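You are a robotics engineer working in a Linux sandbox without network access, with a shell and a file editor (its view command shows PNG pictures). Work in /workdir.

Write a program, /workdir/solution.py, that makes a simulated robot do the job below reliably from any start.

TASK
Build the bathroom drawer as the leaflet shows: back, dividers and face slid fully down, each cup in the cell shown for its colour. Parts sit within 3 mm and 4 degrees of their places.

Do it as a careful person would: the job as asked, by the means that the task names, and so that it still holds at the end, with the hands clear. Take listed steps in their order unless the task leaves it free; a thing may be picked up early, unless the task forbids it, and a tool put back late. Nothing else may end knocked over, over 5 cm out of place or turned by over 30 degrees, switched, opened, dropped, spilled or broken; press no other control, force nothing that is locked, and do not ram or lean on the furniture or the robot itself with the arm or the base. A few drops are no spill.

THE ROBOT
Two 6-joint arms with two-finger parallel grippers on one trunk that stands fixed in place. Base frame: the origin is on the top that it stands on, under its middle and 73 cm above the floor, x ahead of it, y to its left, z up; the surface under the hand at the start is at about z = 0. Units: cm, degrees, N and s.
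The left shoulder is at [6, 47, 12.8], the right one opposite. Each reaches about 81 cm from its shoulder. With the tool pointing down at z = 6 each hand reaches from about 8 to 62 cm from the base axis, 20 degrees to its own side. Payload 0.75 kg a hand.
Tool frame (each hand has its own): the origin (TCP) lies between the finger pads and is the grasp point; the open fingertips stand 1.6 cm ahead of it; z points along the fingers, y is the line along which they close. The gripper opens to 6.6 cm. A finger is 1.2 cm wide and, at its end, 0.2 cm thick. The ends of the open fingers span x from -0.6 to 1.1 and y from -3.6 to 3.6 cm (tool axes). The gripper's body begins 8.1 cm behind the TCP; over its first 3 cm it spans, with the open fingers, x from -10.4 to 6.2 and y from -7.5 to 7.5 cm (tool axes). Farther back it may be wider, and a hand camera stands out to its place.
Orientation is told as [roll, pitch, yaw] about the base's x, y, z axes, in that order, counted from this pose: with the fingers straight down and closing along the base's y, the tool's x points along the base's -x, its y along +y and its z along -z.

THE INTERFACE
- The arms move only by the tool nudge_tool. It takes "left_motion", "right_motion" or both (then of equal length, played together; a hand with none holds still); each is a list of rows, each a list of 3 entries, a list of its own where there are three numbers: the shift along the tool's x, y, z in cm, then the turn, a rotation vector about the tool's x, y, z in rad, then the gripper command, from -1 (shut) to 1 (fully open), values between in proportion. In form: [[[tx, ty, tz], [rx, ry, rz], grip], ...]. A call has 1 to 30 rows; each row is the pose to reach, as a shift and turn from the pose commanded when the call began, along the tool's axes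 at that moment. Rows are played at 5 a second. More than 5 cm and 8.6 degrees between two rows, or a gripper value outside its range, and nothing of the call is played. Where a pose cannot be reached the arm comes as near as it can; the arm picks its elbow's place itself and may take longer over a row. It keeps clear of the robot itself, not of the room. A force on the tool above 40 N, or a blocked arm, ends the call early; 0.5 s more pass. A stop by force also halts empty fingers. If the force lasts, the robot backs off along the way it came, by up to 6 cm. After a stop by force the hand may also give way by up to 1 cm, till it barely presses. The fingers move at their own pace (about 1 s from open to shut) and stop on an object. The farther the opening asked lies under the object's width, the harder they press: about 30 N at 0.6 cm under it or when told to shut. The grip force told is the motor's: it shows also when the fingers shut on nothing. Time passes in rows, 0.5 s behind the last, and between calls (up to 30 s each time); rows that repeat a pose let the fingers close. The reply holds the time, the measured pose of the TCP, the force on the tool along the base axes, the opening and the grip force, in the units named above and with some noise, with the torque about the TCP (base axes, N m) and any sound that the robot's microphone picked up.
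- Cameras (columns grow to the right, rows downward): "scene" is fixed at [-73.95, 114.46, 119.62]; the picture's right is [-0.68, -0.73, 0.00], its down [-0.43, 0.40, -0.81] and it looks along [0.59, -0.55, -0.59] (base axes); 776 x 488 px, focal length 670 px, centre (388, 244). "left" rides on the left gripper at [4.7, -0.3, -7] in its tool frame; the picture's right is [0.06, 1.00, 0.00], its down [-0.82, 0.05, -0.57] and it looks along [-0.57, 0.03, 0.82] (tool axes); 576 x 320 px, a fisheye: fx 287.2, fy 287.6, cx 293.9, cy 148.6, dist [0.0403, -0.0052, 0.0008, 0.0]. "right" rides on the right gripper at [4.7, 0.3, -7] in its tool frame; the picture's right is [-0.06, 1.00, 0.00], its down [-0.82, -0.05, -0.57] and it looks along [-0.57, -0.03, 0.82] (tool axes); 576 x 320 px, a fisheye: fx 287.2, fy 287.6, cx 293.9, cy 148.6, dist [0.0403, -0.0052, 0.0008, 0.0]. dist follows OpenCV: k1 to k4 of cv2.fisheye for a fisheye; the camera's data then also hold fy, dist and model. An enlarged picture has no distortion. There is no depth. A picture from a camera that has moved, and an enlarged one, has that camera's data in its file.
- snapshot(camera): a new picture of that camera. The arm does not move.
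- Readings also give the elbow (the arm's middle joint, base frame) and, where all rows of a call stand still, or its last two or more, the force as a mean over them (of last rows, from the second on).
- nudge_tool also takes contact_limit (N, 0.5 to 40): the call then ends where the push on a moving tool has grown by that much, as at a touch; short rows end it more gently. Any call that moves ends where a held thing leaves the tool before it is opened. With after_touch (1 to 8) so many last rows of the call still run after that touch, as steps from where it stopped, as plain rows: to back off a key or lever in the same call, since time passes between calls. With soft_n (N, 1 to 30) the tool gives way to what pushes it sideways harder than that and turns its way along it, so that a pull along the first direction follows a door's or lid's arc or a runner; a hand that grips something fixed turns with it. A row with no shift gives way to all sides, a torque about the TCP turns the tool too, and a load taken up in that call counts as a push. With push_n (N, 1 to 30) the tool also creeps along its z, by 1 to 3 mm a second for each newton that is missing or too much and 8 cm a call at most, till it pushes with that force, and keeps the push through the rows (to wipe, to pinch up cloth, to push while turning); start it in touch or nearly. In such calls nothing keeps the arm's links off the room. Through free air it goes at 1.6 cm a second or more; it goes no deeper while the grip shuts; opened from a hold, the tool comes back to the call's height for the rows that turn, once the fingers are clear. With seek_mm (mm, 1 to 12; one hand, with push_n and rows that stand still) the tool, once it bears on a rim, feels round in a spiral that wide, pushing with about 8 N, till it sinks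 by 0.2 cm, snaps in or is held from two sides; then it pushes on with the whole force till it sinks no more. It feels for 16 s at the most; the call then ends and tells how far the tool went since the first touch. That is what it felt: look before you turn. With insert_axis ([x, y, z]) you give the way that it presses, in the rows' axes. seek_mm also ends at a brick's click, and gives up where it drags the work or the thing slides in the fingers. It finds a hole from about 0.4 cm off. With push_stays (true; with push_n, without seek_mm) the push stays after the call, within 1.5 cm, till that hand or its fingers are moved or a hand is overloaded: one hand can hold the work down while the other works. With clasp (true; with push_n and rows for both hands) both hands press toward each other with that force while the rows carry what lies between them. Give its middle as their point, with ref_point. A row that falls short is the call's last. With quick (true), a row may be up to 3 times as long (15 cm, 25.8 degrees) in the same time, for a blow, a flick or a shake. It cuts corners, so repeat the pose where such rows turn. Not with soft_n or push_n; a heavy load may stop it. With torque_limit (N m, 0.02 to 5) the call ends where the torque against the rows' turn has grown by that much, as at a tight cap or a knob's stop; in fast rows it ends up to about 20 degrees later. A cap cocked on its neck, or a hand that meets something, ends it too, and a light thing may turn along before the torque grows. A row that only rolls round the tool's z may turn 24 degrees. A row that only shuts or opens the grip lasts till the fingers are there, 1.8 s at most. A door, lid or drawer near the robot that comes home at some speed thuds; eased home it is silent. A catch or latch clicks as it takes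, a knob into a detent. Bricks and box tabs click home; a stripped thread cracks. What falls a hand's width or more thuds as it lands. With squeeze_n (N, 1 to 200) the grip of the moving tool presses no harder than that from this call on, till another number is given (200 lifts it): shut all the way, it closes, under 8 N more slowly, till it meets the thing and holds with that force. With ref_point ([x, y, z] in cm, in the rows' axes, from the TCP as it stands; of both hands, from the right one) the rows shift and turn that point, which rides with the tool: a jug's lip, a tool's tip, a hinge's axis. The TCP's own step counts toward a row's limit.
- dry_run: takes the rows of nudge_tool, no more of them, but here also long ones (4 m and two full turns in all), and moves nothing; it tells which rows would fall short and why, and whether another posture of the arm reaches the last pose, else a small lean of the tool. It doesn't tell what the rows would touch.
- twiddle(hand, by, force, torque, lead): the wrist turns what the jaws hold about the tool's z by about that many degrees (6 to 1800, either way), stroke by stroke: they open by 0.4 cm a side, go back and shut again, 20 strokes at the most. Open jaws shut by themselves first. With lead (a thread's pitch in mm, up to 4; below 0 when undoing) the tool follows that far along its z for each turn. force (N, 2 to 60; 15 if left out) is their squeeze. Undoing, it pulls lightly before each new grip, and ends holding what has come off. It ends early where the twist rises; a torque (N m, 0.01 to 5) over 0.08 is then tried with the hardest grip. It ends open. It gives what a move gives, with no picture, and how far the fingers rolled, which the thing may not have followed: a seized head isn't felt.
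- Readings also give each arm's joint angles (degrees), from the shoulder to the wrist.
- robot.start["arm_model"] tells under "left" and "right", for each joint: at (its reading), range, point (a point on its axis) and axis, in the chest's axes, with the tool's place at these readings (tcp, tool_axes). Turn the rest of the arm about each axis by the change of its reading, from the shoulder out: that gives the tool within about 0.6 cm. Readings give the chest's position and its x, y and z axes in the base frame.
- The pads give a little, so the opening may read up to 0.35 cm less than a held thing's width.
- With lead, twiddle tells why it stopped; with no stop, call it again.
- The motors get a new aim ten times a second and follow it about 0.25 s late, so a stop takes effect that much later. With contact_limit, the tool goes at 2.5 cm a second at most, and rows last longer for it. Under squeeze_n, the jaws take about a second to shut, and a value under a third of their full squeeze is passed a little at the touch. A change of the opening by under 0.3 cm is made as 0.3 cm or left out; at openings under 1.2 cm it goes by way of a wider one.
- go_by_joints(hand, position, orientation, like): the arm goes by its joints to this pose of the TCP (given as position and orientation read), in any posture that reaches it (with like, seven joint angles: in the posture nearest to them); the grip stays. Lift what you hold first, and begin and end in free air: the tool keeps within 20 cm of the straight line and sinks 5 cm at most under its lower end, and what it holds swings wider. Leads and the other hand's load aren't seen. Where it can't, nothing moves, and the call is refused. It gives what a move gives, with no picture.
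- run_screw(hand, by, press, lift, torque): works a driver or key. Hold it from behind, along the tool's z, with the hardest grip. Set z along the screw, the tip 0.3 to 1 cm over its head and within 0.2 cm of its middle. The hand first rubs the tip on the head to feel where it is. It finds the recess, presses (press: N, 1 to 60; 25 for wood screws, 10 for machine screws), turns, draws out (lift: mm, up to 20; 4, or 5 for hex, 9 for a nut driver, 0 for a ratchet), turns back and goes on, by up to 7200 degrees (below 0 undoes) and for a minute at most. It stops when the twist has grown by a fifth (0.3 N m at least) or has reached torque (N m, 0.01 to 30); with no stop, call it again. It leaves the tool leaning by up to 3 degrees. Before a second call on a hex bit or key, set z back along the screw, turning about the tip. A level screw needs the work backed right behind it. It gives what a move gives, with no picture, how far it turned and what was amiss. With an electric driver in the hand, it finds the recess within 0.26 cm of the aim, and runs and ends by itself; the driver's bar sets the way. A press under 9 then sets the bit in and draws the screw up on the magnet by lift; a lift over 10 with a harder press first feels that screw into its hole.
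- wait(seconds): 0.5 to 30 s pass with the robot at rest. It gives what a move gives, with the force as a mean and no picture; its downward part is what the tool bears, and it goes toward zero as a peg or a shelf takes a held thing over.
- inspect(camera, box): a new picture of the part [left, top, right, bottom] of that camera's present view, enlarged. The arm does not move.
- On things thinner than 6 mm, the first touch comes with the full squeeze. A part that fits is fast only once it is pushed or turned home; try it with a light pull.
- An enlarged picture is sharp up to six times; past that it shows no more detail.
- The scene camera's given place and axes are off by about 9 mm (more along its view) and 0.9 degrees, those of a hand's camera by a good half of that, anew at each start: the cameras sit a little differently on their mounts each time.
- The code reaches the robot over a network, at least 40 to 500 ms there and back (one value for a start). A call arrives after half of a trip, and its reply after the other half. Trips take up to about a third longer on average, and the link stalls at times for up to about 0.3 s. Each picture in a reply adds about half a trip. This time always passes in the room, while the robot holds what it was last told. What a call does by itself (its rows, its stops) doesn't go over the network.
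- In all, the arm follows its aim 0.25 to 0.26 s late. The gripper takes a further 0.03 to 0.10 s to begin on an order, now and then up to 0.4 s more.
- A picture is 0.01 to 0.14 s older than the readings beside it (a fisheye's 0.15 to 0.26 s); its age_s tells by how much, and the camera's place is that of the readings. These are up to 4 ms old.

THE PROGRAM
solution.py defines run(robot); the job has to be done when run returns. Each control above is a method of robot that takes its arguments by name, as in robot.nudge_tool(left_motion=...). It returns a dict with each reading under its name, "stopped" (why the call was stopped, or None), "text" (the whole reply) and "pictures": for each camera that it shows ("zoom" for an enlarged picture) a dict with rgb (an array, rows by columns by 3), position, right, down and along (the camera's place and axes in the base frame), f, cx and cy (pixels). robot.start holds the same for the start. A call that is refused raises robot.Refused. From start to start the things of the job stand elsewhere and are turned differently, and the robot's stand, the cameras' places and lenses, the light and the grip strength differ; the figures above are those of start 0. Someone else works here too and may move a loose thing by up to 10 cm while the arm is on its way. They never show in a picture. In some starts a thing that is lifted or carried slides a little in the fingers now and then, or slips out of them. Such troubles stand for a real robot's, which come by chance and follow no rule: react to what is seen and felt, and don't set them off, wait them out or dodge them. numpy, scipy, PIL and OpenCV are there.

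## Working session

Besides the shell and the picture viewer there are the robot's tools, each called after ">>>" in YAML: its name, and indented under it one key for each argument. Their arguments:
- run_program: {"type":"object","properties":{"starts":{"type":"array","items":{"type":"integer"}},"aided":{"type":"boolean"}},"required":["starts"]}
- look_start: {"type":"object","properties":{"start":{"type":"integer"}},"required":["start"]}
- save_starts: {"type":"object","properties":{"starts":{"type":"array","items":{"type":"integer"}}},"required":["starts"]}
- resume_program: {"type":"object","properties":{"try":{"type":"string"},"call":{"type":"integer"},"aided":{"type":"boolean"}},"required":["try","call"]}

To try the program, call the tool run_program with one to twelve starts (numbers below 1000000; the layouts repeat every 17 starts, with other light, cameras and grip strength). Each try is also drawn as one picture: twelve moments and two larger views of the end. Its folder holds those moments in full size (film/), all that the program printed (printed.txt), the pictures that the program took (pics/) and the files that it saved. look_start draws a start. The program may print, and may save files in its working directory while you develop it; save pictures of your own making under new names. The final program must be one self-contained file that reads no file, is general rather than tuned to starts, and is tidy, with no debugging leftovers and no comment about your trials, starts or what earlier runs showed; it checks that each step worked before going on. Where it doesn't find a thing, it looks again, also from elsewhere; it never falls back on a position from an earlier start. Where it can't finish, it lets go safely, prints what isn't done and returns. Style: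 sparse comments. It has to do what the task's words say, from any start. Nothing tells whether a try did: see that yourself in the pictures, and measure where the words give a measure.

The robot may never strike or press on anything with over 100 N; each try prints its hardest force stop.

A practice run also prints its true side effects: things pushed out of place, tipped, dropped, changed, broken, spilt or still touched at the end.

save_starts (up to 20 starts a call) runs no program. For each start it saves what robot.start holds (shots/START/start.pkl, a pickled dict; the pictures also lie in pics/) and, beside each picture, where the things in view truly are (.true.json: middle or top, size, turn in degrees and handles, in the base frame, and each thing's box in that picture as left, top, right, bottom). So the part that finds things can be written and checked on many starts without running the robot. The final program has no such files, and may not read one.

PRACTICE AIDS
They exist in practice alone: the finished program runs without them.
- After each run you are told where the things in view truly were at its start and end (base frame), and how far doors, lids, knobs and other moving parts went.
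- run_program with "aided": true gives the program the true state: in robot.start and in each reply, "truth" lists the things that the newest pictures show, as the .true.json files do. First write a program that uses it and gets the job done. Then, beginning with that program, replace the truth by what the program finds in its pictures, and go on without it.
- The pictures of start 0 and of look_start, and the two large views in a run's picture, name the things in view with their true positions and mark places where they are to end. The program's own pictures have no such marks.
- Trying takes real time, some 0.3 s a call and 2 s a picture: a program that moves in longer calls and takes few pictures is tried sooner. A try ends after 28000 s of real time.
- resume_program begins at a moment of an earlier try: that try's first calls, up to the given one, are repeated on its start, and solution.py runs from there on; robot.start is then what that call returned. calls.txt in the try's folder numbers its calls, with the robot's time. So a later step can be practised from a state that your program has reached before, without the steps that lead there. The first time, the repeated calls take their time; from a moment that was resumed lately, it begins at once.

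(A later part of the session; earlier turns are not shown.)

View /workdir/shots/0/pics/000_scene.png

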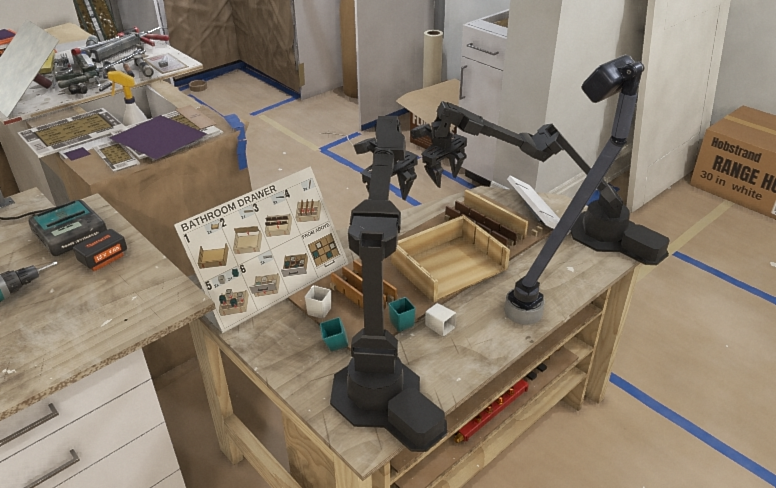

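```bash
cd /workdir && python3 -c "
import json
for s in range(17):
    t=json.load(open(f'shots/{s}/pics/000_scene.true.json'))
    c=json.load(open(f'shots/{s}/pics/000_scene.json'))
    print('== start',s, c['position'], c['f'])
    for o in t['things']:
        print('  %-22s'%o['name'],o['centre'],o['size'],'yaw',o['yaw'],'tilt',o['tilt'],o['foot_top_z'], {k:v for k,v in o.items() if k not in ('name','centre','size','yaw','tilt','foot_top_z','box')})
"
```

```text
== start 0 [-73.95, 114.46, 119.62] 670.4
  drawer shell           [26.2, 1.2, 4.7] [26.0, 21.3, 7.0] yaw 80.0 tilt 0 [1.2, 8.2] {}
  drawer back            [31.5, -24.8, 4.4] [24.5, 0.9, 6.4] yaw 0.0 tilt 0 [1.2, 7.6] {}
  long divider           [31.5, -16.0, 3.5] [24.5, 0.6, 4.5] yaw 0.0 tilt 0 [1.2, 5.7] {}
  long divider           [31.5, -20.3, 3.5] [24.5, 0.6, 4.5] yaw 0.0 tilt 0 [1.2, 5.7] {}
  short divider          [33.5, 23.0, 3.5] [17.4, 0.6, 4.5] yaw 0.0 tilt 0 [1.2, 5.7] {}
  short divider          [33.5, 27.0, 3.5] [17.4, 0.6, 4.5] yaw 0.0 tilt 0 [1.2, 5.7] {}
  short divider          [33.5, 31.0, 3.5] [17.4, 0.6, 4.5] yaw 0.0 tilt 0 [1.2, 5.7] {}
  square cup             [24.0, 44.5, 4.0] [5.2, 5.2, 6.2] yaw 149.0 tilt 18 [-0.1, 8.0] {}
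  square cup             [11.2, 20.2, 2.5] [5.2, 5.2, 6.2] yaw -177.0 tilt 88 [-0.2, 5.3] {}
  square cup             [36.0, 40.3, 4.3] [5.2, 5.2, 6.2] yaw -154.0 tilt 0 [1.2, 7.4] {}
  square cup             [17.7, 27.6, 4.3] [5.2, 5.2, 6.2] yaw -13.0 tilt 0 [1.2, 7.4] {}
  bathroom drawer face   [27.2, -40.0, 2.3] [28.0, 4.1, 9.5] yaw -26.0 tilt 124 [-2.1, 6.6] {}
  drawer kit board       [31.5, 4.0, 1.4] [78.0, 30.0, 2.8] yaw -90.0 tilt 0 [0.0, 2.8] {}
  leaflet                [56.8, 42.0, 13.3] [42.0, 19.3, 26.5] yaw -90.0 tilt 0 [0.0, 26.5] {}
== start 1 [-20.26, 1.11, 150.27] 670.4
  drawer shell           [30.1, 4.5, 4.7] [26.0, 21.3, 7.0] yaw -11.0 tilt 0 [1.2, 8.2] {}
  drawer back            [31.5, -24.8, 4.4] [24.5, 0.9, 6.4] yaw 0.0 tilt 0 [1.2, 7.6] {}
  long divider           [31.5, -16.0, 3.5] [24.5, 0.6, 4.5] yaw 0.0 tilt 0 [1.2, 5.7] {}
  long divider           [31.5, -20.3, 3.5] [24.5, 0.6, 4.5] yaw 0.0 tilt 0 [1.2, 5.7] {}
  short divider          [33.5, 23.0, 3.5] [17.4, 0.6, 4.5] yaw 0.0 tilt 0 [1.2, 5.7] {}
  short divider          [33.5, 27.0, 3.5] [17.4, 0.6, 4.5] yaw 0.0 tilt 0 [1.2, 5.7] {}
  short divider          [33.5, 31.0, 3.5] [17.4, 0.6, 4.5] yaw 0.0 tilt 0 [1.2, 5.7] {}
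  square cup             [19.6, 42.9, 4.3] [5.2, 5.2, 6.2] yaw 88.0 tilt 0 [1.2, 7.4] {}
  square cup             [35.3, 38.5, 4.3] [5.2, 5.2, 6.2] yaw -90.0 tilt 0 [1.2, 7.4] {}
  square cup             [42.9, 38.5, 4.3] [5.2, 5.2, 6.2] yaw -90.0 tilt 0 [1.2, 7.4] {}
  square cup             [17.0, 24.5, 4.3] [5.2, 5.2, 6.2] yaw 39.0 tilt 0 [1.2, 7.4] {}
  bathroom drawer face   [31.6, -41.3, 2.0] [28.0, 4.1, 9.5] yaw -10.0 tilt 75 [-1.2, 5.2] {}
  leaflet                [56.8, 42.0, 13.3] [42.0, 19.3, 26.5] yaw -90.0 tilt 0 [0.0, 26.5] {}
  drawer kit board       [31.5, 4.0, 1.4] [78.0, 30.0, 2.8] yaw -90.0 tilt 0 [0.0, 2.8] {}
== start 2 [-28.7, 19.18, 145.05] 670.4
  drawer shell           [30.6, 3.6, 4.7] [26.0, 21.3, 7.0] yaw -18.0 tilt 0 [1.2, 8.2] {}
  drawer back            [31.5, -24.8, 4.4] [24.5, 0.9, 6.4] yaw 0.0 tilt 0 [1.2, 7.6] {}
  long divider           [31.5, -16.0, 3.5] [24.5, 0.6, 4.5] yaw 0.0 tilt 0 [1.2, 5.7] {}
  long divider           [31.5, -20.3, 3.5] [24.5, 0.6, 4.5] yaw 0.0 tilt 0 [1.2, 5.7] {}
  short divider          [33.5, 23.0, 3.5] [17.4, 0.6, 4.5] yaw 0.0 tilt 0 [1.2, 5.7] {}
  short divider          [33.5, 27.0, 3.5] [17.4, 0.6, 4.5] yaw 0.0 tilt 0 [1.2, 5.7] {}
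  short divider          [33.5, 31.0, 3.5] [17.4, 0.6, 4.5] yaw 0.0 tilt 0 [1.2, 5.7] {}
  square cup             [18.4, 32.2, 4.3] [5.2, 5.2, 6.2] yaw 79.0 tilt 0 [1.2, 7.4] {}
  square cup             [36.0, 35.7, 4.3] [5.2, 5.2, 6.2] yaw 14.0 tilt 0 [1.2, 7.4] {}
  square cup             [19.3, 24.1, 4.3] [5.2, 5.2, 6.2] yaw 51.0 tilt 0 [1.2, 7.4] {}
  square cup             [22.6, 40.8, 4.3] [5.2, 5.2, 6.2] yaw -94.0 tilt 0 [1.2, 7.4] {}
  bathroom drawer face   [31.5, -31.3, 6.0] [28.0, 4.1, 9.5] yaw 0.0 tilt 0 [1.2, 10.7] {}
  drawer kit board       [31.5, 4.0, 1.4] [78.0, 30.0, 2.8] yaw -90.0 tilt 0 [0.0, 2.8] {}
  leaflet                [56.8, 42.0, 13.3] [42.0, 19.3, 26.5] yaw -90.0 tilt 0 [0.0, 26.5] {}
== start 3 [4.47, 67.89, 88.36] 554.9
  drawer shell           [25.5, -2.8, 4.7] [26.0, 21.3, 7.0] yaw 164.0 tilt 0 [1.2, 8.2] {}
  drawer back            [31.5, -34.8, 4.4] [24.5, 0.9, 6.4] yaw 0.0 tilt 0 [1.2, 7.6] {}
  long divider           [31.5, -26.0, 3.5] [24.5, 0.6, 4.5] yaw 0.0 tilt 0 [1.2, 5.7] {}
  long divider           [31.5, -30.3, 3.5] [24.5, 0.6, 4.5] yaw 0.0 tilt 0 [1.2, 5.7] {}
  short divider          [33.5, 13.0, 3.5] [17.4, 0.6, 4.5] yaw 0.0 tilt 0 [1.2, 5.7] {}
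  short divider          [33.5, 17.0, 3.5] [17.4, 0.6, 4.5] yaw 0.0 tilt 0 [1.2, 5.7] {}
  short divider          [33.5, 21.0, 3.5] [17.4, 0.6, 4.5] yaw 0.0 tilt 0 [1.2, 5.7] {}
  square cup             [17.3, 17.0, 4.3] [5.2, 5.2, 6.2] yaw -6.0 tilt 0 [1.2, 7.4] {}
  square cup             [18.4, 38.9, 2.5] [5.2, 5.2, 6.2] yaw -18.0 tilt 88 [-0.2, 5.3] {}
  square cup             [42.9, 28.5, 4.3] [5.2, 5.2, 6.2] yaw -90.0 tilt 0 [1.2, 7.4] {}
  square cup             [27.7, 28.5, 4.3] [5.2, 5.2, 6.2] yaw -90.0 tilt 0 [1.2, 7.4] {}
  bathroom drawer face   [34.5, -44.4, 6.0] [28.0, 4.1, 9.5] yaw 0.0 tilt 0 [1.2, 10.7] {}
  leaflet                [56.8, 32.0, 13.3] [42.0, 19.3, 26.5] yaw -90.0 tilt 0 [0.0, 26.5] {}
  drawer kit board       [31.5, -6.0, 1.4] [78.0, 30.0, 2.8] yaw -90.0 tilt 0 [0.0, 2.8] {}
== start 4 [-23.58, -50.36, 88.0] 580.5
  drawer shell           [29.7, -4.6, 4.7] [26.0, 21.3, 7.0] yaw 21.0 tilt 0 [1.2, 8.2] {}
  drawer back            [31.5, -34.8, 4.4] [24.5, 0.9, 6.4] yaw 0.0 tilt 0 [1.2, 7.6] {}
  long divider           [31.5, -26.0, 3.5] [24.5, 0.6, 4.5] yaw 0.0 tilt 0 [1.2, 5.7] {}
  long divider           [31.5, -30.3, 3.5] [24.5, 0.6, 4.5] yaw 0.0 tilt 0 [1.2, 5.7] {}
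  short divider          [33.5, 13.0, 3.5] [17.4, 0.6, 4.5] yaw 0.0 tilt 0 [1.2, 5.7] {}
  short divider          [33.5, 17.0, 3.5] [17.4, 0.6, 4.5] yaw 0.0 tilt 0 [1.2, 5.7] {}
  short divider          [33.5, 21.0, 3.5] [17.4, 0.6, 4.5] yaw 0.0 tilt 0 [1.2, 5.7] {}
  square cup             [20.4, 17.2, 4.3] [5.2, 5.2, 6.2] yaw 8.0 tilt 0 [1.2, 7.4] {}
  square cup             [35.3, 28.5, 4.3] [5.2, 5.2, 6.2] yaw -90.0 tilt 0 [1.2, 7.4] {}
  square cup             [42.9, 28.5, 4.3] [5.2, 5.2, 6.2] yaw -90.0 tilt 0 [1.2, 7.4] {}
  square cup             [19.5, 38.4, 2.5] [5.2, 5.2, 6.2] yaw -73.0 tilt 88 [-0.2, 5.3] {}
  bathroom drawer face   [31.5, -41.3, 6.0] [28.0, 4.1, 9.5] yaw 0.0 tilt 0 [1.2, 10.7] {}
  leaflet                [56.8, 32.0, 13.3] [42.0, 19.3, 26.5] yaw -90.0 tilt 0 [0.0, 26.5] {}
  drawer kit board       [31.5, -6.0, 1.4] [78.0, 30.0, 2.8] yaw -90.0 tilt 0 [0.0, 2.8] {}
== start 5 [-22.24, -65.03, 74.31] 655.0
  drawer shell           [36.2, 7.9, 4.7] [26.0, 21.3, 7.0] yaw -4.0 tilt 0 [1.2, 8.2] {}
  drawer back            [31.5, -24.8, 4.4] [24.5, 0.9, 6.4] yaw 0.0 tilt 0 [1.2, 7.6] {}
  long divider           [31.5, -16.0, 3.5] [24.5, 0.6, 4.5] yaw 0.0 tilt 0 [1.2, 5.7] {}
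  long divider           [31.5, -20.3, 3.5] [24.5, 0.6, 4.5] yaw 0.0 tilt 0 [1.2, 5.7] {}
  short divider          [33.5, 23.0, 3.5] [17.4, 0.6, 4.5] yaw 0.0 tilt 0 [1.2, 5.7] {}
  short divider          [33.5, 27.0, 3.5] [17.4, 0.6, 4.5] yaw 0.0 tilt 0 [1.2, 5.7] {}
  short divider          [33.5, 31.0, 3.5] [17.4, 0.6, 4.5] yaw 0.0 tilt 0 [1.2, 5.7] {}
  square cup             [13.9, 31.4, 3.7] [5.2, 5.2, 6.2] yaw -81.0 tilt 19 [-0.1, 7.5] {}
  square cup             [14.6, 22.6, 3.9] [5.2, 5.2, 6.2] yaw -20.0 tilt 17 [-0.1, 7.8] {}
  square cup             [42.9, 38.5, 4.3] [5.2, 5.2, 6.2] yaw -90.0 tilt 0 [1.2, 7.4] {}
  square cup             [33.5, 37.7, 4.3] [5.2, 5.2, 6.2] yaw -157.0 tilt 0 [1.2, 7.4] {}
  bathroom drawer face   [31.5, -31.3, 6.0] [28.0, 4.1, 9.5] yaw 0.0 tilt 0 [1.2, 10.7] {}
  leaflet                [56.8, 42.0, 13.3] [42.0, 19.3, 26.5] yaw -90.0 tilt 0 [0.0, 26.5] {}
  drawer kit board       [31.5, 4.0, 1.4] [78.0, 30.0, 2.8] yaw -90.0 tilt 0 [0.0, 2.8] {}
== start 6 [-63.61, -113.4, 107.48] 670.4
  drawer shell           [36.5, -8.9, 4.7] [26.0, 21.3, 7.0] yaw -95.0 tilt 0 [1.2, 8.2] {}
  drawer back            [31.5, -34.8, 4.4] [24.5, 0.9, 6.4] yaw 0.0 tilt 0 [1.2, 7.6] {}
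  long divider           [31.5, -26.0, 3.5] [24.5, 0.6, 4.5] yaw 0.0 tilt 0 [1.2, 5.7] {}
  long divider           [31.5, -30.3, 3.5] [24.5, 0.6, 4.5] yaw 0.0 tilt 0 [1.2, 5.7] {}
  short divider          [33.5, 13.0, 3.5] [17.4, 0.6, 4.5] yaw 0.0 tilt 0 [1.2, 5.7] {}
  short divider          [33.5, 17.0, 3.5] [17.4, 0.6, 4.5] yaw 0.0 tilt 0 [1.2, 5.7] {}
  short divider          [33.5, 21.0, 3.5] [17.4, 0.6, 4.5] yaw 0.0 tilt 0 [1.2, 5.7] {}
  square cup             [18.4, 7.4, 4.3] [5.2, 5.2, 6.2] yaw 14.0 tilt 0 [1.2, 7.4] {}
  square cup             [11.8, 17.1, 2.5] [5.2, 5.2, 6.2] yaw 14.0 tilt 88 [-0.2, 5.3] {}
  square cup             [42.9, 28.5, 4.3] [5.2, 5.2, 6.2] yaw -90.0 tilt 0 [1.2, 7.4] {}
  square cup             [20.4, 30.5, 4.3] [5.2, 5.2, 6.2] yaw 12.0 tilt 0 [1.2, 7.4] {}
  bathroom drawer face   [31.5, -41.3, 6.0] [28.0, 4.1, 9.5] yaw 0.0 tilt 0 [1.2, 10.7] {}
  drawer kit board       [31.5, -6.0, 1.4] [78.0, 30.0, 2.8] yaw -90.0 tilt 0 [0.0, 2.8] {}
  leaflet                [56.8, 32.0, 13.3] [42.0, 19.3, 26.5] yaw -90.0 tilt 0 [0.0, 26.5] {}
== start 7 [-8.37, 102.79, 111.59] 670.4
  drawer shell           [24.3, 3.8, 4.7] [26.0, 21.3, 7.0] yaw 22.0 tilt 0 [1.2, 8.2] {}
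  drawer back            [31.5, -24.8, 4.4] [24.5, 0.9, 6.4] yaw 0.0 tilt 0 [1.2, 7.6] {}
  long divider           [31.5, -16.0, 3.5] [24.5, 0.6, 4.5] yaw 0.0 tilt 0 [1.2, 5.7] {}
  long divider           [31.5, -20.3, 3.5] [24.5, 0.6, 4.5] yaw 0.0 tilt 0 [1.2, 5.7] {}
  short divider          [33.5, 23.0, 3.5] [17.4, 0.6, 4.5] yaw 0.0 tilt 0 [1.2, 5.7] {}
  short divider          [33.5, 27.0, 3.5] [17.4, 0.6, 4.5] yaw 0.0 tilt 0 [1.2, 5.7] {}
  short divider          [33.5, 31.0, 3.5] [17.4, 0.6, 4.5] yaw 0.0 tilt 0 [1.2, 5.7] {}
  square cup             [18.4, 30.0, 4.3] [5.2, 5.2, 6.2] yaw 30.0 tilt 0 [1.2, 7.4] {}
  square cup             [19.8, 38.5, 4.3] [5.2, 5.2, 6.2] yaw -38.0 tilt 0 [1.2, 7.4] {}
  square cup             [42.9, 38.5, 4.3] [5.2, 5.2, 6.2] yaw -90.0 tilt 0 [1.2, 7.4] {}
  square cup             [35.7, 40.1, 4.3] [5.2, 5.2, 6.2] yaw 73.0 tilt 0 [1.2, 7.4] {}
  bathroom drawer face   [31.5, -31.3, 6.0] [28.0, 4.1, 9.5] yaw 0.0 tilt 0 [1.2, 10.7] {}
  drawer kit board       [31.5, 4.0, 1.4] [78.0, 30.0, 2.8] yaw -90.0 tilt 0 [0.0, 2.8] {}
  leaflet                [56.8, 42.0, 13.3] [42.0, 19.3, 26.5] yaw -90.0 tilt 0 [0.0, 26.5] {}
== start 8 [-15.64, 11.5, 113.28] 670.4
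  drawer shell           [31.7, -9.9, 4.7] [26.0, 21.3, 7.0] yaw 8.0 tilt 0 [1.2, 8.2] {}
  drawer back            [31.5, -34.8, 4.4] [24.5, 0.9, 6.4] yaw 0.0 tilt 0 [1.2, 7.6] {}
  long divider           [31.5, -26.0, 3.5] [24.5, 0.6, 4.5] yaw 0.0 tilt 0 [1.2, 5.7] {}
  long divider           [31.5, -30.3, 3.5] [24.5, 0.6, 4.5] yaw 0.0 tilt 0 [1.2, 5.7] {}
  short divider          [33.5, 13.0, 3.5] [17.4, 0.6, 4.5] yaw 0.0 tilt 0 [1.2, 5.7] {}
  short divider          [33.5, 17.0, 3.5] [17.4, 0.6, 4.5] yaw 0.0 tilt 0 [1.2, 5.7] {}
  short divider          [33.5, 21.0, 3.5] [17.4, 0.6, 4.5] yaw 0.0 tilt 0 [1.2, 5.7] {}
  square cup             [19.9, 30.2, 4.3] [5.2, 5.2, 6.2] yaw -90.0 tilt 0 [1.2, 7.4] {}
  square cup             [29.6, 29.4, 4.3] [5.2, 5.2, 6.2] yaw -66.0 tilt 0 [1.2, 7.4] {}
  square cup             [17.1, 11.6, 4.3] [5.2, 5.2, 6.2] yaw 147.0 tilt 0 [1.2, 7.4] {}
  square cup             [19.8, 21.6, 4.3] [5.2, 5.2, 6.2] yaw 124.0 tilt 0 [1.2, 7.4] {}
  bathroom drawer face   [31.5, -41.3, 6.0] [28.0, 4.1, 9.5] yaw 0.0 tilt 0 [1.2, 10.7] {}
  drawer kit board       [31.5, -6.0, 1.4] [78.0, 30.0, 2.8] yaw -90.0 tilt 0 [0.0, 2.8] {}
  leaflet                [56.8, 32.0, 13.3] [42.0, 19.3, 26.5] yaw -90.0 tilt 0 [0.0, 26.5] {}
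== start 9 [-27.28, -62.0, 81.51] 634.3
  drawer shell           [22.6, 3.4, 4.7] [26.0, 21.3, 7.0] yaw 118.0 tilt 0 [1.2, 8.2] {}
  drawer back            [31.5, -24.8, 4.4] [24.5, 0.9, 6.4] yaw 0.0 tilt 0 [1.2, 7.6] {}
  long divider           [31.5, -16.0, 3.5] [24.5, 0.6, 4.5] yaw 0.0 tilt 0 [1.2, 5.7] {}
  long divider           [31.5, -20.3, 3.5] [24.5, 0.6, 4.5] yaw 0.0 tilt 0 [1.2, 5.7] {}
  short divider          [33.5, 23.0, 3.5] [17.4, 0.6, 4.5] yaw 0.0 tilt 0 [1.2, 5.7] {}
  short divider          [33.5, 27.0, 3.5] [17.4, 0.6, 4.5] yaw 0.0 tilt 0 [1.2, 5.7] {}
  short divider          [33.5, 31.0, 3.5] [17.4, 0.6, 4.5] yaw 0.0 tilt 0 [1.2, 5.7] {}
  square cup             [18.2, 38.5, 4.3] [5.2, 5.2, 6.2] yaw -138.0 tilt 0 [1.2, 7.4] {}
  square cup             [17.4, 27.7, 4.3] [5.2, 5.2, 6.2] yaw -129.0 tilt 0 [1.2, 7.4] {}
  square cup             [35.4, 40.9, 4.3] [5.2, 5.2, 6.2] yaw -64.0 tilt 0 [1.2, 7.4] {}
  square cup             [27.7, 38.5, 4.3] [5.2, 5.2, 6.2] yaw -90.0 tilt 0 [1.2, 7.4] {}
  bathroom drawer face   [27.1, -34.5, 6.0] [28.0, 4.1, 9.5] yaw 2.0 tilt 0 [1.2, 10.7] {}
  leaflet                [56.8, 42.0, 13.3] [42.0, 19.3, 26.5] yaw -90.0 tilt 0 [0.0, 26.5] {}
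== start 10 [-30.08, 97.52, 98.79] 670.4
  drawer shell           [38.2, 2.2, 4.7] [26.0, 21.3, 7.0] yaw -81.0 tilt 0 [1.2, 8.2] {}
  drawer back            [31.5, -24.8, 4.4] [24.5, 0.9, 6.4] yaw 0.0 tilt 0 [1.2, 7.6] {}
  long divider           [31.5, -16.0, 3.5] [24.5, 0.6, 4.5] yaw 0.0 tilt 0 [1.2, 5.7] {}
  long divider           [31.5, -20.3, 3.5] [24.5, 0.6, 4.5] yaw 0.0 tilt 0 [1.2, 5.7] {}
  short divider          [33.5, 23.0, 3.5] [17.4, 0.6, 4.5] yaw 0.0 tilt 0 [1.2, 5.7] {}
  short divider          [33.5, 27.0, 3.5] [17.4, 0.6, 4.5] yaw 0.0 tilt 0 [1.2, 5.7] {}
  short divider          [33.5, 31.0, 3.5] [17.4, 0.6, 4.5] yaw 0.0 tilt 0 [1.2, 5.7] {}
  square cup             [14.1, 12.3, 3.8] [5.2, 5.2, 6.2] yaw -13.0 tilt 22 [-0.1, 7.6] {}
  square cup             [34.0, 37.9, 4.3] [5.2, 5.2, 6.2] yaw -62.0 tilt 0 [1.2, 7.4] {}
  square cup             [42.8, 48.5, 2.5] [5.2, 5.2, 6.2] yaw 174.0 tilt 88 [-0.2, 5.3] {}
  square cup             [23.6, 40.6, 4.3] [5.2, 5.2, 6.2] yaw -49.0 tilt 0 [1.2, 7.4] {}
  bathroom drawer face   [31.5, -31.3, 6.0] [28.0, 4.1, 9.5] yaw 0.0 tilt 0 [1.2, 10.7] {}
  drawer kit board       [31.5, 4.0, 1.4] [78.0, 30.0, 2.8] yaw -90.0 tilt 0 [0.0, 2.8] {}
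  leaflet                [56.8, 42.0, 13.3] [42.0, 19.3, 26.5] yaw -90.0 tilt 0 [0.0, 26.5] {}
== start 11 [-32.95, -58.85, 72.56] 670.4
  drawer shell           [33.6, 4.0, 4.7] [26.0, 21.3, 7.0] yaw -90.0 tilt 0 [1.2, 8.2] {}
  drawer back            [31.5, -24.8, 4.4] [24.5, 0.9, 6.4] yaw 0.0 tilt 0 [1.2, 7.6] {}
  long divider           [31.5, -16.0, 3.5] [24.5, 0.6, 4.5] yaw 0.0 tilt 0 [1.2, 5.7] {}
  long divider           [31.5, -20.3, 3.5] [24.5, 0.6, 4.5] yaw 0.0 tilt 0 [1.2, 5.7] {}
  short divider          [33.5, 23.0, 3.5] [17.4, 0.6, 4.5] yaw 0.0 tilt 0 [1.2, 5.7] {}
  short divider          [33.5, 27.0, 3.5] [17.4, 0.6, 4.5] yaw 0.0 tilt 0 [1.2, 5.7] {}
  short divider          [33.5, 31.0, 3.5] [17.4, 0.6, 4.5] yaw 0.0 tilt 0 [1.2, 5.7] {}
  square cup             [14.3, 10.7, 3.8] [5.2, 5.2, 6.2] yaw -77.0 tilt 24 [-0.1, 7.7] {}
  square cup             [35.3, 38.5, 4.3] [5.2, 5.2, 6.2] yaw -90.0 tilt 0 [1.2, 7.4] {}
  square cup             [42.9, 38.5, 4.3] [5.2, 5.2, 6.2] yaw -90.0 tilt 0 [1.2, 7.4] {}
  square cup             [26.3, 48.4, 2.5] [5.2, 5.2, 6.2] yaw -75.0 tilt 88 [-0.2, 5.3] {}
  bathroom drawer face   [31.5, -31.3, 6.0] [28.0, 4.1, 9.5] yaw 0.0 tilt 0 [1.2, 10.7] {}
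  drawer kit board       [31.5, 4.0, 1.4] [78.0, 30.0, 2.8] yaw -90.0 tilt 0 [0.0, 2.8] {}
  leaflet                [56.8, 42.0, 13.3] [42.0, 19.3, 26.5] yaw -90.0 tilt 0 [0.0, 26.5] {}
== start 12 [-63.41, -115.32, 118.7] 670.4
  drawer shell           [25.4, -6.7, 4.7] [26.0, 21.3, 7.0] yaw -86.0 tilt 0 [1.2, 8.2] {}
  drawer back            [31.3, -34.3, 4.4] [24.5, 0.9, 6.4] yaw 0.0 tilt 0 [1.2, 7.6] {}
  long divider           [31.3, -25.5, 3.5] [24.5, 0.6, 4.5] yaw 0.0 tilt 0 [1.2, 5.7] {}
  long divider           [31.3, -29.8, 3.5] [24.5, 0.6, 4.5] yaw 0.0 tilt 0 [1.2, 5.7] {}
  short divider          [33.3, 13.5, 3.5] [17.4, 0.6, 4.5] yaw 0.0 tilt 0 [1.2, 5.7] {}
  short divider          [33.3, 17.5, 3.5] [17.4, 0.6, 4.5] yaw 0.0 tilt 0 [1.2, 5.7] {}
  short divider          [33.4, 21.5, 3.5] [17.4, 0.6, 4.5] yaw 0.0 tilt 0 [1.2, 5.7] {}
  square cup             [18.3, 38.6, 2.5] [5.2, 5.2, 6.2] yaw 73.0 tilt 88 [-0.2, 5.3] {}
  square cup             [17.9, 19.2, 4.3] [5.2, 5.2, 6.2] yaw -114.0 tilt 0 [1.2, 7.4] {}
  square cup             [34.8, 26.5, 4.3] [5.2, 5.2, 6.2] yaw -17.0 tilt 0 [1.2, 7.4] {}
  square cup             [27.6, 29.0, 4.3] [5.2, 5.2, 6.2] yaw -90.0 tilt 0 [1.2, 7.4] {}
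  bathroom drawer face   [31.3, -40.7, 6.0] [28.0, 4.1, 9.5] yaw 0.0 tilt 0 [1.2, 10.7] {}
  drawer kit board       [31.3, -5.5, 1.4] [78.0, 30.0, 2.8] yaw -90.0 tilt 0 [0.0, 2.8] {}
  leaflet                [56.8, 32.0, 13.3] [42.0, 19.3, 26.5] yaw -90.0 tilt 0 [0.0, 26.5] {}
== start 13 [-3.84, 8.48, 120.93] 619.6
  drawer shell           [31.0, 1.7, 4.7] [26.0, 21.3, 7.0] yaw -18.0 tilt 0 [1.2, 8.2] {}
  drawer back            [30.4, -24.7, 4.4] [24.5, 0.9, 6.4] yaw -1.0 tilt 0 [1.2, 7.6] {}
  long divider           [30.5, -15.9, 3.5] [24.5, 0.6, 4.5] yaw -1.0 tilt 0 [1.2, 5.7] {}
  long divider           [30.5, -20.2, 3.5] [24.5, 0.6, 4.5] yaw -1.0 tilt 0 [1.2, 5.7] {}
  short divider          [33.2, 23.1, 3.5] [17.4, 0.6, 4.5] yaw -1.0 tilt 0 [1.2, 5.7] {}
  short divider          [33.2, 27.1, 3.5] [17.4, 0.6, 4.5] yaw -1.0 tilt 0 [1.2, 5.7] {}
  short divider          [33.3, 31.1, 3.5] [17.4, 0.6, 4.5] yaw -1.0 tilt 0 [1.2, 5.7] {}
  square cup             [22.9, 41.2, 4.3] [5.2, 5.2, 6.2] yaw 56.0 tilt 0 [1.2, 7.4] {}
  square cup             [34.6, 42.6, 4.3] [5.2, 5.2, 6.2] yaw -79.0 tilt 0 [1.2, 7.4] {}
  square cup             [42.8, 38.4, 4.3] [5.2, 5.2, 6.2] yaw -91.0 tilt 0 [1.2, 7.4] {}
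  square cup             [16.3, 22.5, 4.3] [5.2, 5.2, 6.2] yaw 165.0 tilt 0 [1.2, 7.4] {}
  bathroom drawer face   [25.8, -40.9, 2.3] [28.0, 4.1, 9.5] yaw -40.0 tilt 124 [-2.1, 6.6] {}
  drawer kit board       [30.9, 4.1, 1.4] [78.0, 30.0, 2.8] yaw -91.0 tilt 0 [0.0, 2.8] {}
  leaflet                [56.8, 42.0, 13.3] [42.0, 19.3, 26.5] yaw -90.0 tilt 0 [0.0, 26.5] {}
== start 14 [11.51, 87.01, 79.56] 637.3
  drawer shell           [33.6, 7.2, 4.7] [26.0, 21.3, 7.0] yaw 94.0 tilt 0 [1.2, 8.2] {}
  drawer back            [31.5, -24.8, 4.4] [24.5, 0.9, 6.4] yaw 0.0 tilt 0 [1.2, 7.6] {}
  long divider           [31.5, -16.0, 3.5] [24.5, 0.6, 4.5] yaw 0.0 tilt 0 [1.2, 5.7] {}
  long divider           [31.5, -20.3, 3.5] [24.5, 0.6, 4.5] yaw 0.0 tilt 0 [1.2, 5.7] {}
  short divider          [33.5, 23.0, 3.5] [17.4, 0.6, 4.5] yaw 0.0 tilt 0 [1.2, 5.7] {}
  short divider          [33.5, 27.0, 3.5] [17.4, 0.6, 4.5] yaw 0.0 tilt 0 [1.2, 5.7] {}
  short divider          [33.5, 31.0, 3.5] [17.4, 0.6, 4.5] yaw 0.0 tilt 0 [1.2, 5.7] {}
  square cup             [14.1, 27.3, 3.7] [5.2, 5.2, 6.2] yaw -97.0 tilt 20 [-0.1, 7.6] {}
  square cup             [19.2, 41.7, 4.3] [5.2, 5.2, 6.2] yaw -15.0 tilt 0 [1.2, 7.4] {}
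  square cup             [42.9, 38.5, 4.3] [5.2, 5.2, 6.2] yaw -90.0 tilt 0 [1.2, 7.4] {}
  square cup             [26.5, 41.2, 4.3] [5.2, 5.2, 6.2] yaw -91.0 tilt 0 [1.2, 7.4] {}
  bathroom drawer face   [31.5, -31.3, 6.0] [28.0, 4.1, 9.5] yaw 0.0 tilt 0 [1.2, 10.7] {}
  drawer kit board       [31.5, 4.0, 1.4] [78.0, 30.0, 2.8] yaw -90.0 tilt 0 [0.0, 2.8] {}
  leaflet                [56.8, 42.0, 13.3] [42.0, 19.3, 26.5] yaw -90.0 tilt 0 [0.0, 26.5] {}
== start 15 [-14.16, 13.83, 148.81] 670.4
  drawer shell           [19.1, -2.0, 4.7] [26.0, 21.3, 7.0] yaw 98.0 tilt 0 [1.2, 8.2] {}
  drawer back            [29.7, -28.7, 4.4] [24.5, 0.9, 6.4] yaw 0.0 tilt 0 [1.2, 7.6] {}
  long divider           [29.6, -19.9, 3.5] [24.5, 0.6, 4.5] yaw 0.0 tilt 0 [1.2, 5.7] {}
  long divider           [29.6, -24.2, 3.5] [24.5, 0.6, 4.5] yaw 0.0 tilt 0 [1.2, 5.7] {}
  short divider          [31.4, 19.1, 3.5] [17.4, 0.6, 4.5] yaw 0.0 tilt 0 [1.2, 5.7] {}
  short divider          [31.4, 23.1, 3.5] [17.4, 0.6, 4.5] yaw 0.0 tilt 0 [1.2, 5.7] {}
  short divider          [31.4, 27.1, 3.5] [17.4, 0.6, 4.5] yaw 0.0 tilt 0 [1.2, 5.7] {}
  square cup             [22.1, 37.4, 4.3] [5.2, 5.2, 6.2] yaw 70.0 tilt 0 [1.2, 7.4] {}
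  square cup             [30.5, 38.4, 4.3] [5.2, 5.2, 6.2] yaw 45.0 tilt 0 [1.2, 7.4] {}
  square cup             [40.7, 34.6, 4.3] [5.2, 5.2, 6.2] yaw -90.0 tilt 0 [1.2, 7.4] {}
  square cup             [17.5, 20.2, 4.3] [5.2, 5.2, 6.2] yaw -146.0 tilt 0 [1.2, 7.4] {}
  bathroom drawer face   [29.7, -35.2, 6.0] [28.0, 4.1, 9.5] yaw 0.0 tilt 0 [1.2, 10.7] {}
  drawer kit board       [29.5, 0.1, 1.4] [78.0, 30.0, 2.8] yaw -90.0 tilt 0 [0.0, 2.8] {}
  leaflet                [56.8, 37.0, 13.3] [42.0, 19.3, 26.5] yaw -90.0 tilt 0 [0.0, 26.5] {}
== start 16 [-18.39, 30.98, 144.18] 670.4
  drawer shell           [24.9, -7.4, 4.7] [26.0, 21.3, 7.0] yaw 158.0 tilt 0 [1.2, 8.2] {}
  drawer back            [31.5, -34.8, 4.4] [24.5, 0.9, 6.4] yaw 0.0 tilt 0 [1.2, 7.6] {}
  long divider           [31.5, -26.0, 3.5] [24.5, 0.6, 4.5] yaw 0.0 tilt 0 [1.2, 5.7] {}
  long divider           [31.5, -30.3, 3.5] [24.5, 0.6, 4.5] yaw 0.0 tilt 0 [1.2, 5.7] {}
  short divider          [33.5, 13.0, 3.5] [17.4, 0.6, 4.5] yaw 0.0 tilt 0 [1.2, 5.7] {}
  short divider          [33.5, 17.0, 3.5] [17.4, 0.6, 4.5] yaw 0.0 tilt 0 [1.2, 5.7] {}
  short divider          [33.5, 21.0, 3.5] [17.4, 0.6, 4.5] yaw 0.0 tilt 0 [1.2, 5.7] {}
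  square cup             [19.9, 31.4, 4.3] [5.2, 5.2, 6.2] yaw 145.0 tilt 0 [1.2, 7.4] {}
  square cup             [30.0, 28.9, 4.3] [5.2, 5.2, 6.2] yaw -128.0 tilt 0 [1.2, 7.4] {}
  square cup             [40.3, 27.4, 4.3] [5.2, 5.2, 6.2] yaw -118.0 tilt 0 [1.2, 7.4] {}
  square cup             [17.2, 15.9, 4.3] [5.2, 5.2, 6.2] yaw -73.0 tilt 0 [1.2, 7.4] {}
  bathroom drawer face   [32.5, -43.2, 6.0] [28.0, 4.1, 9.5] yaw 172.0 tilt 0 [1.2, 10.7] {}
  drawer kit board       [31.5, -6.0, 1.4] [78.0, 30.0, 2.8] yaw -90.0 tilt 0 [0.0, 2.8] {}
  leaflet                [56.8, 32.0, 13.3] [42.0, 19.3, 26.5] yaw -90.0 tilt 0 [0.0, 26.5] {}
```

```bash
cd /workdir && mkdir -p view && python3 -c "
import cv2, numpy as np
ims=[cv2.imread(f'shots/{s}/pics/000_scene.png') for s in range(17)]
for k in range(3):
    sel=ims[1+k*6:1+k*6+6]
    while len(sel)<6: sel.append(ims[0])
    rows=[np.hstack(sel[i*2:i*2+2]) for i in range(3)]
    cv2.imwrite(f'view/scenes{k}.png',np.vstack(rows))
"
```

```text
(no output)
```

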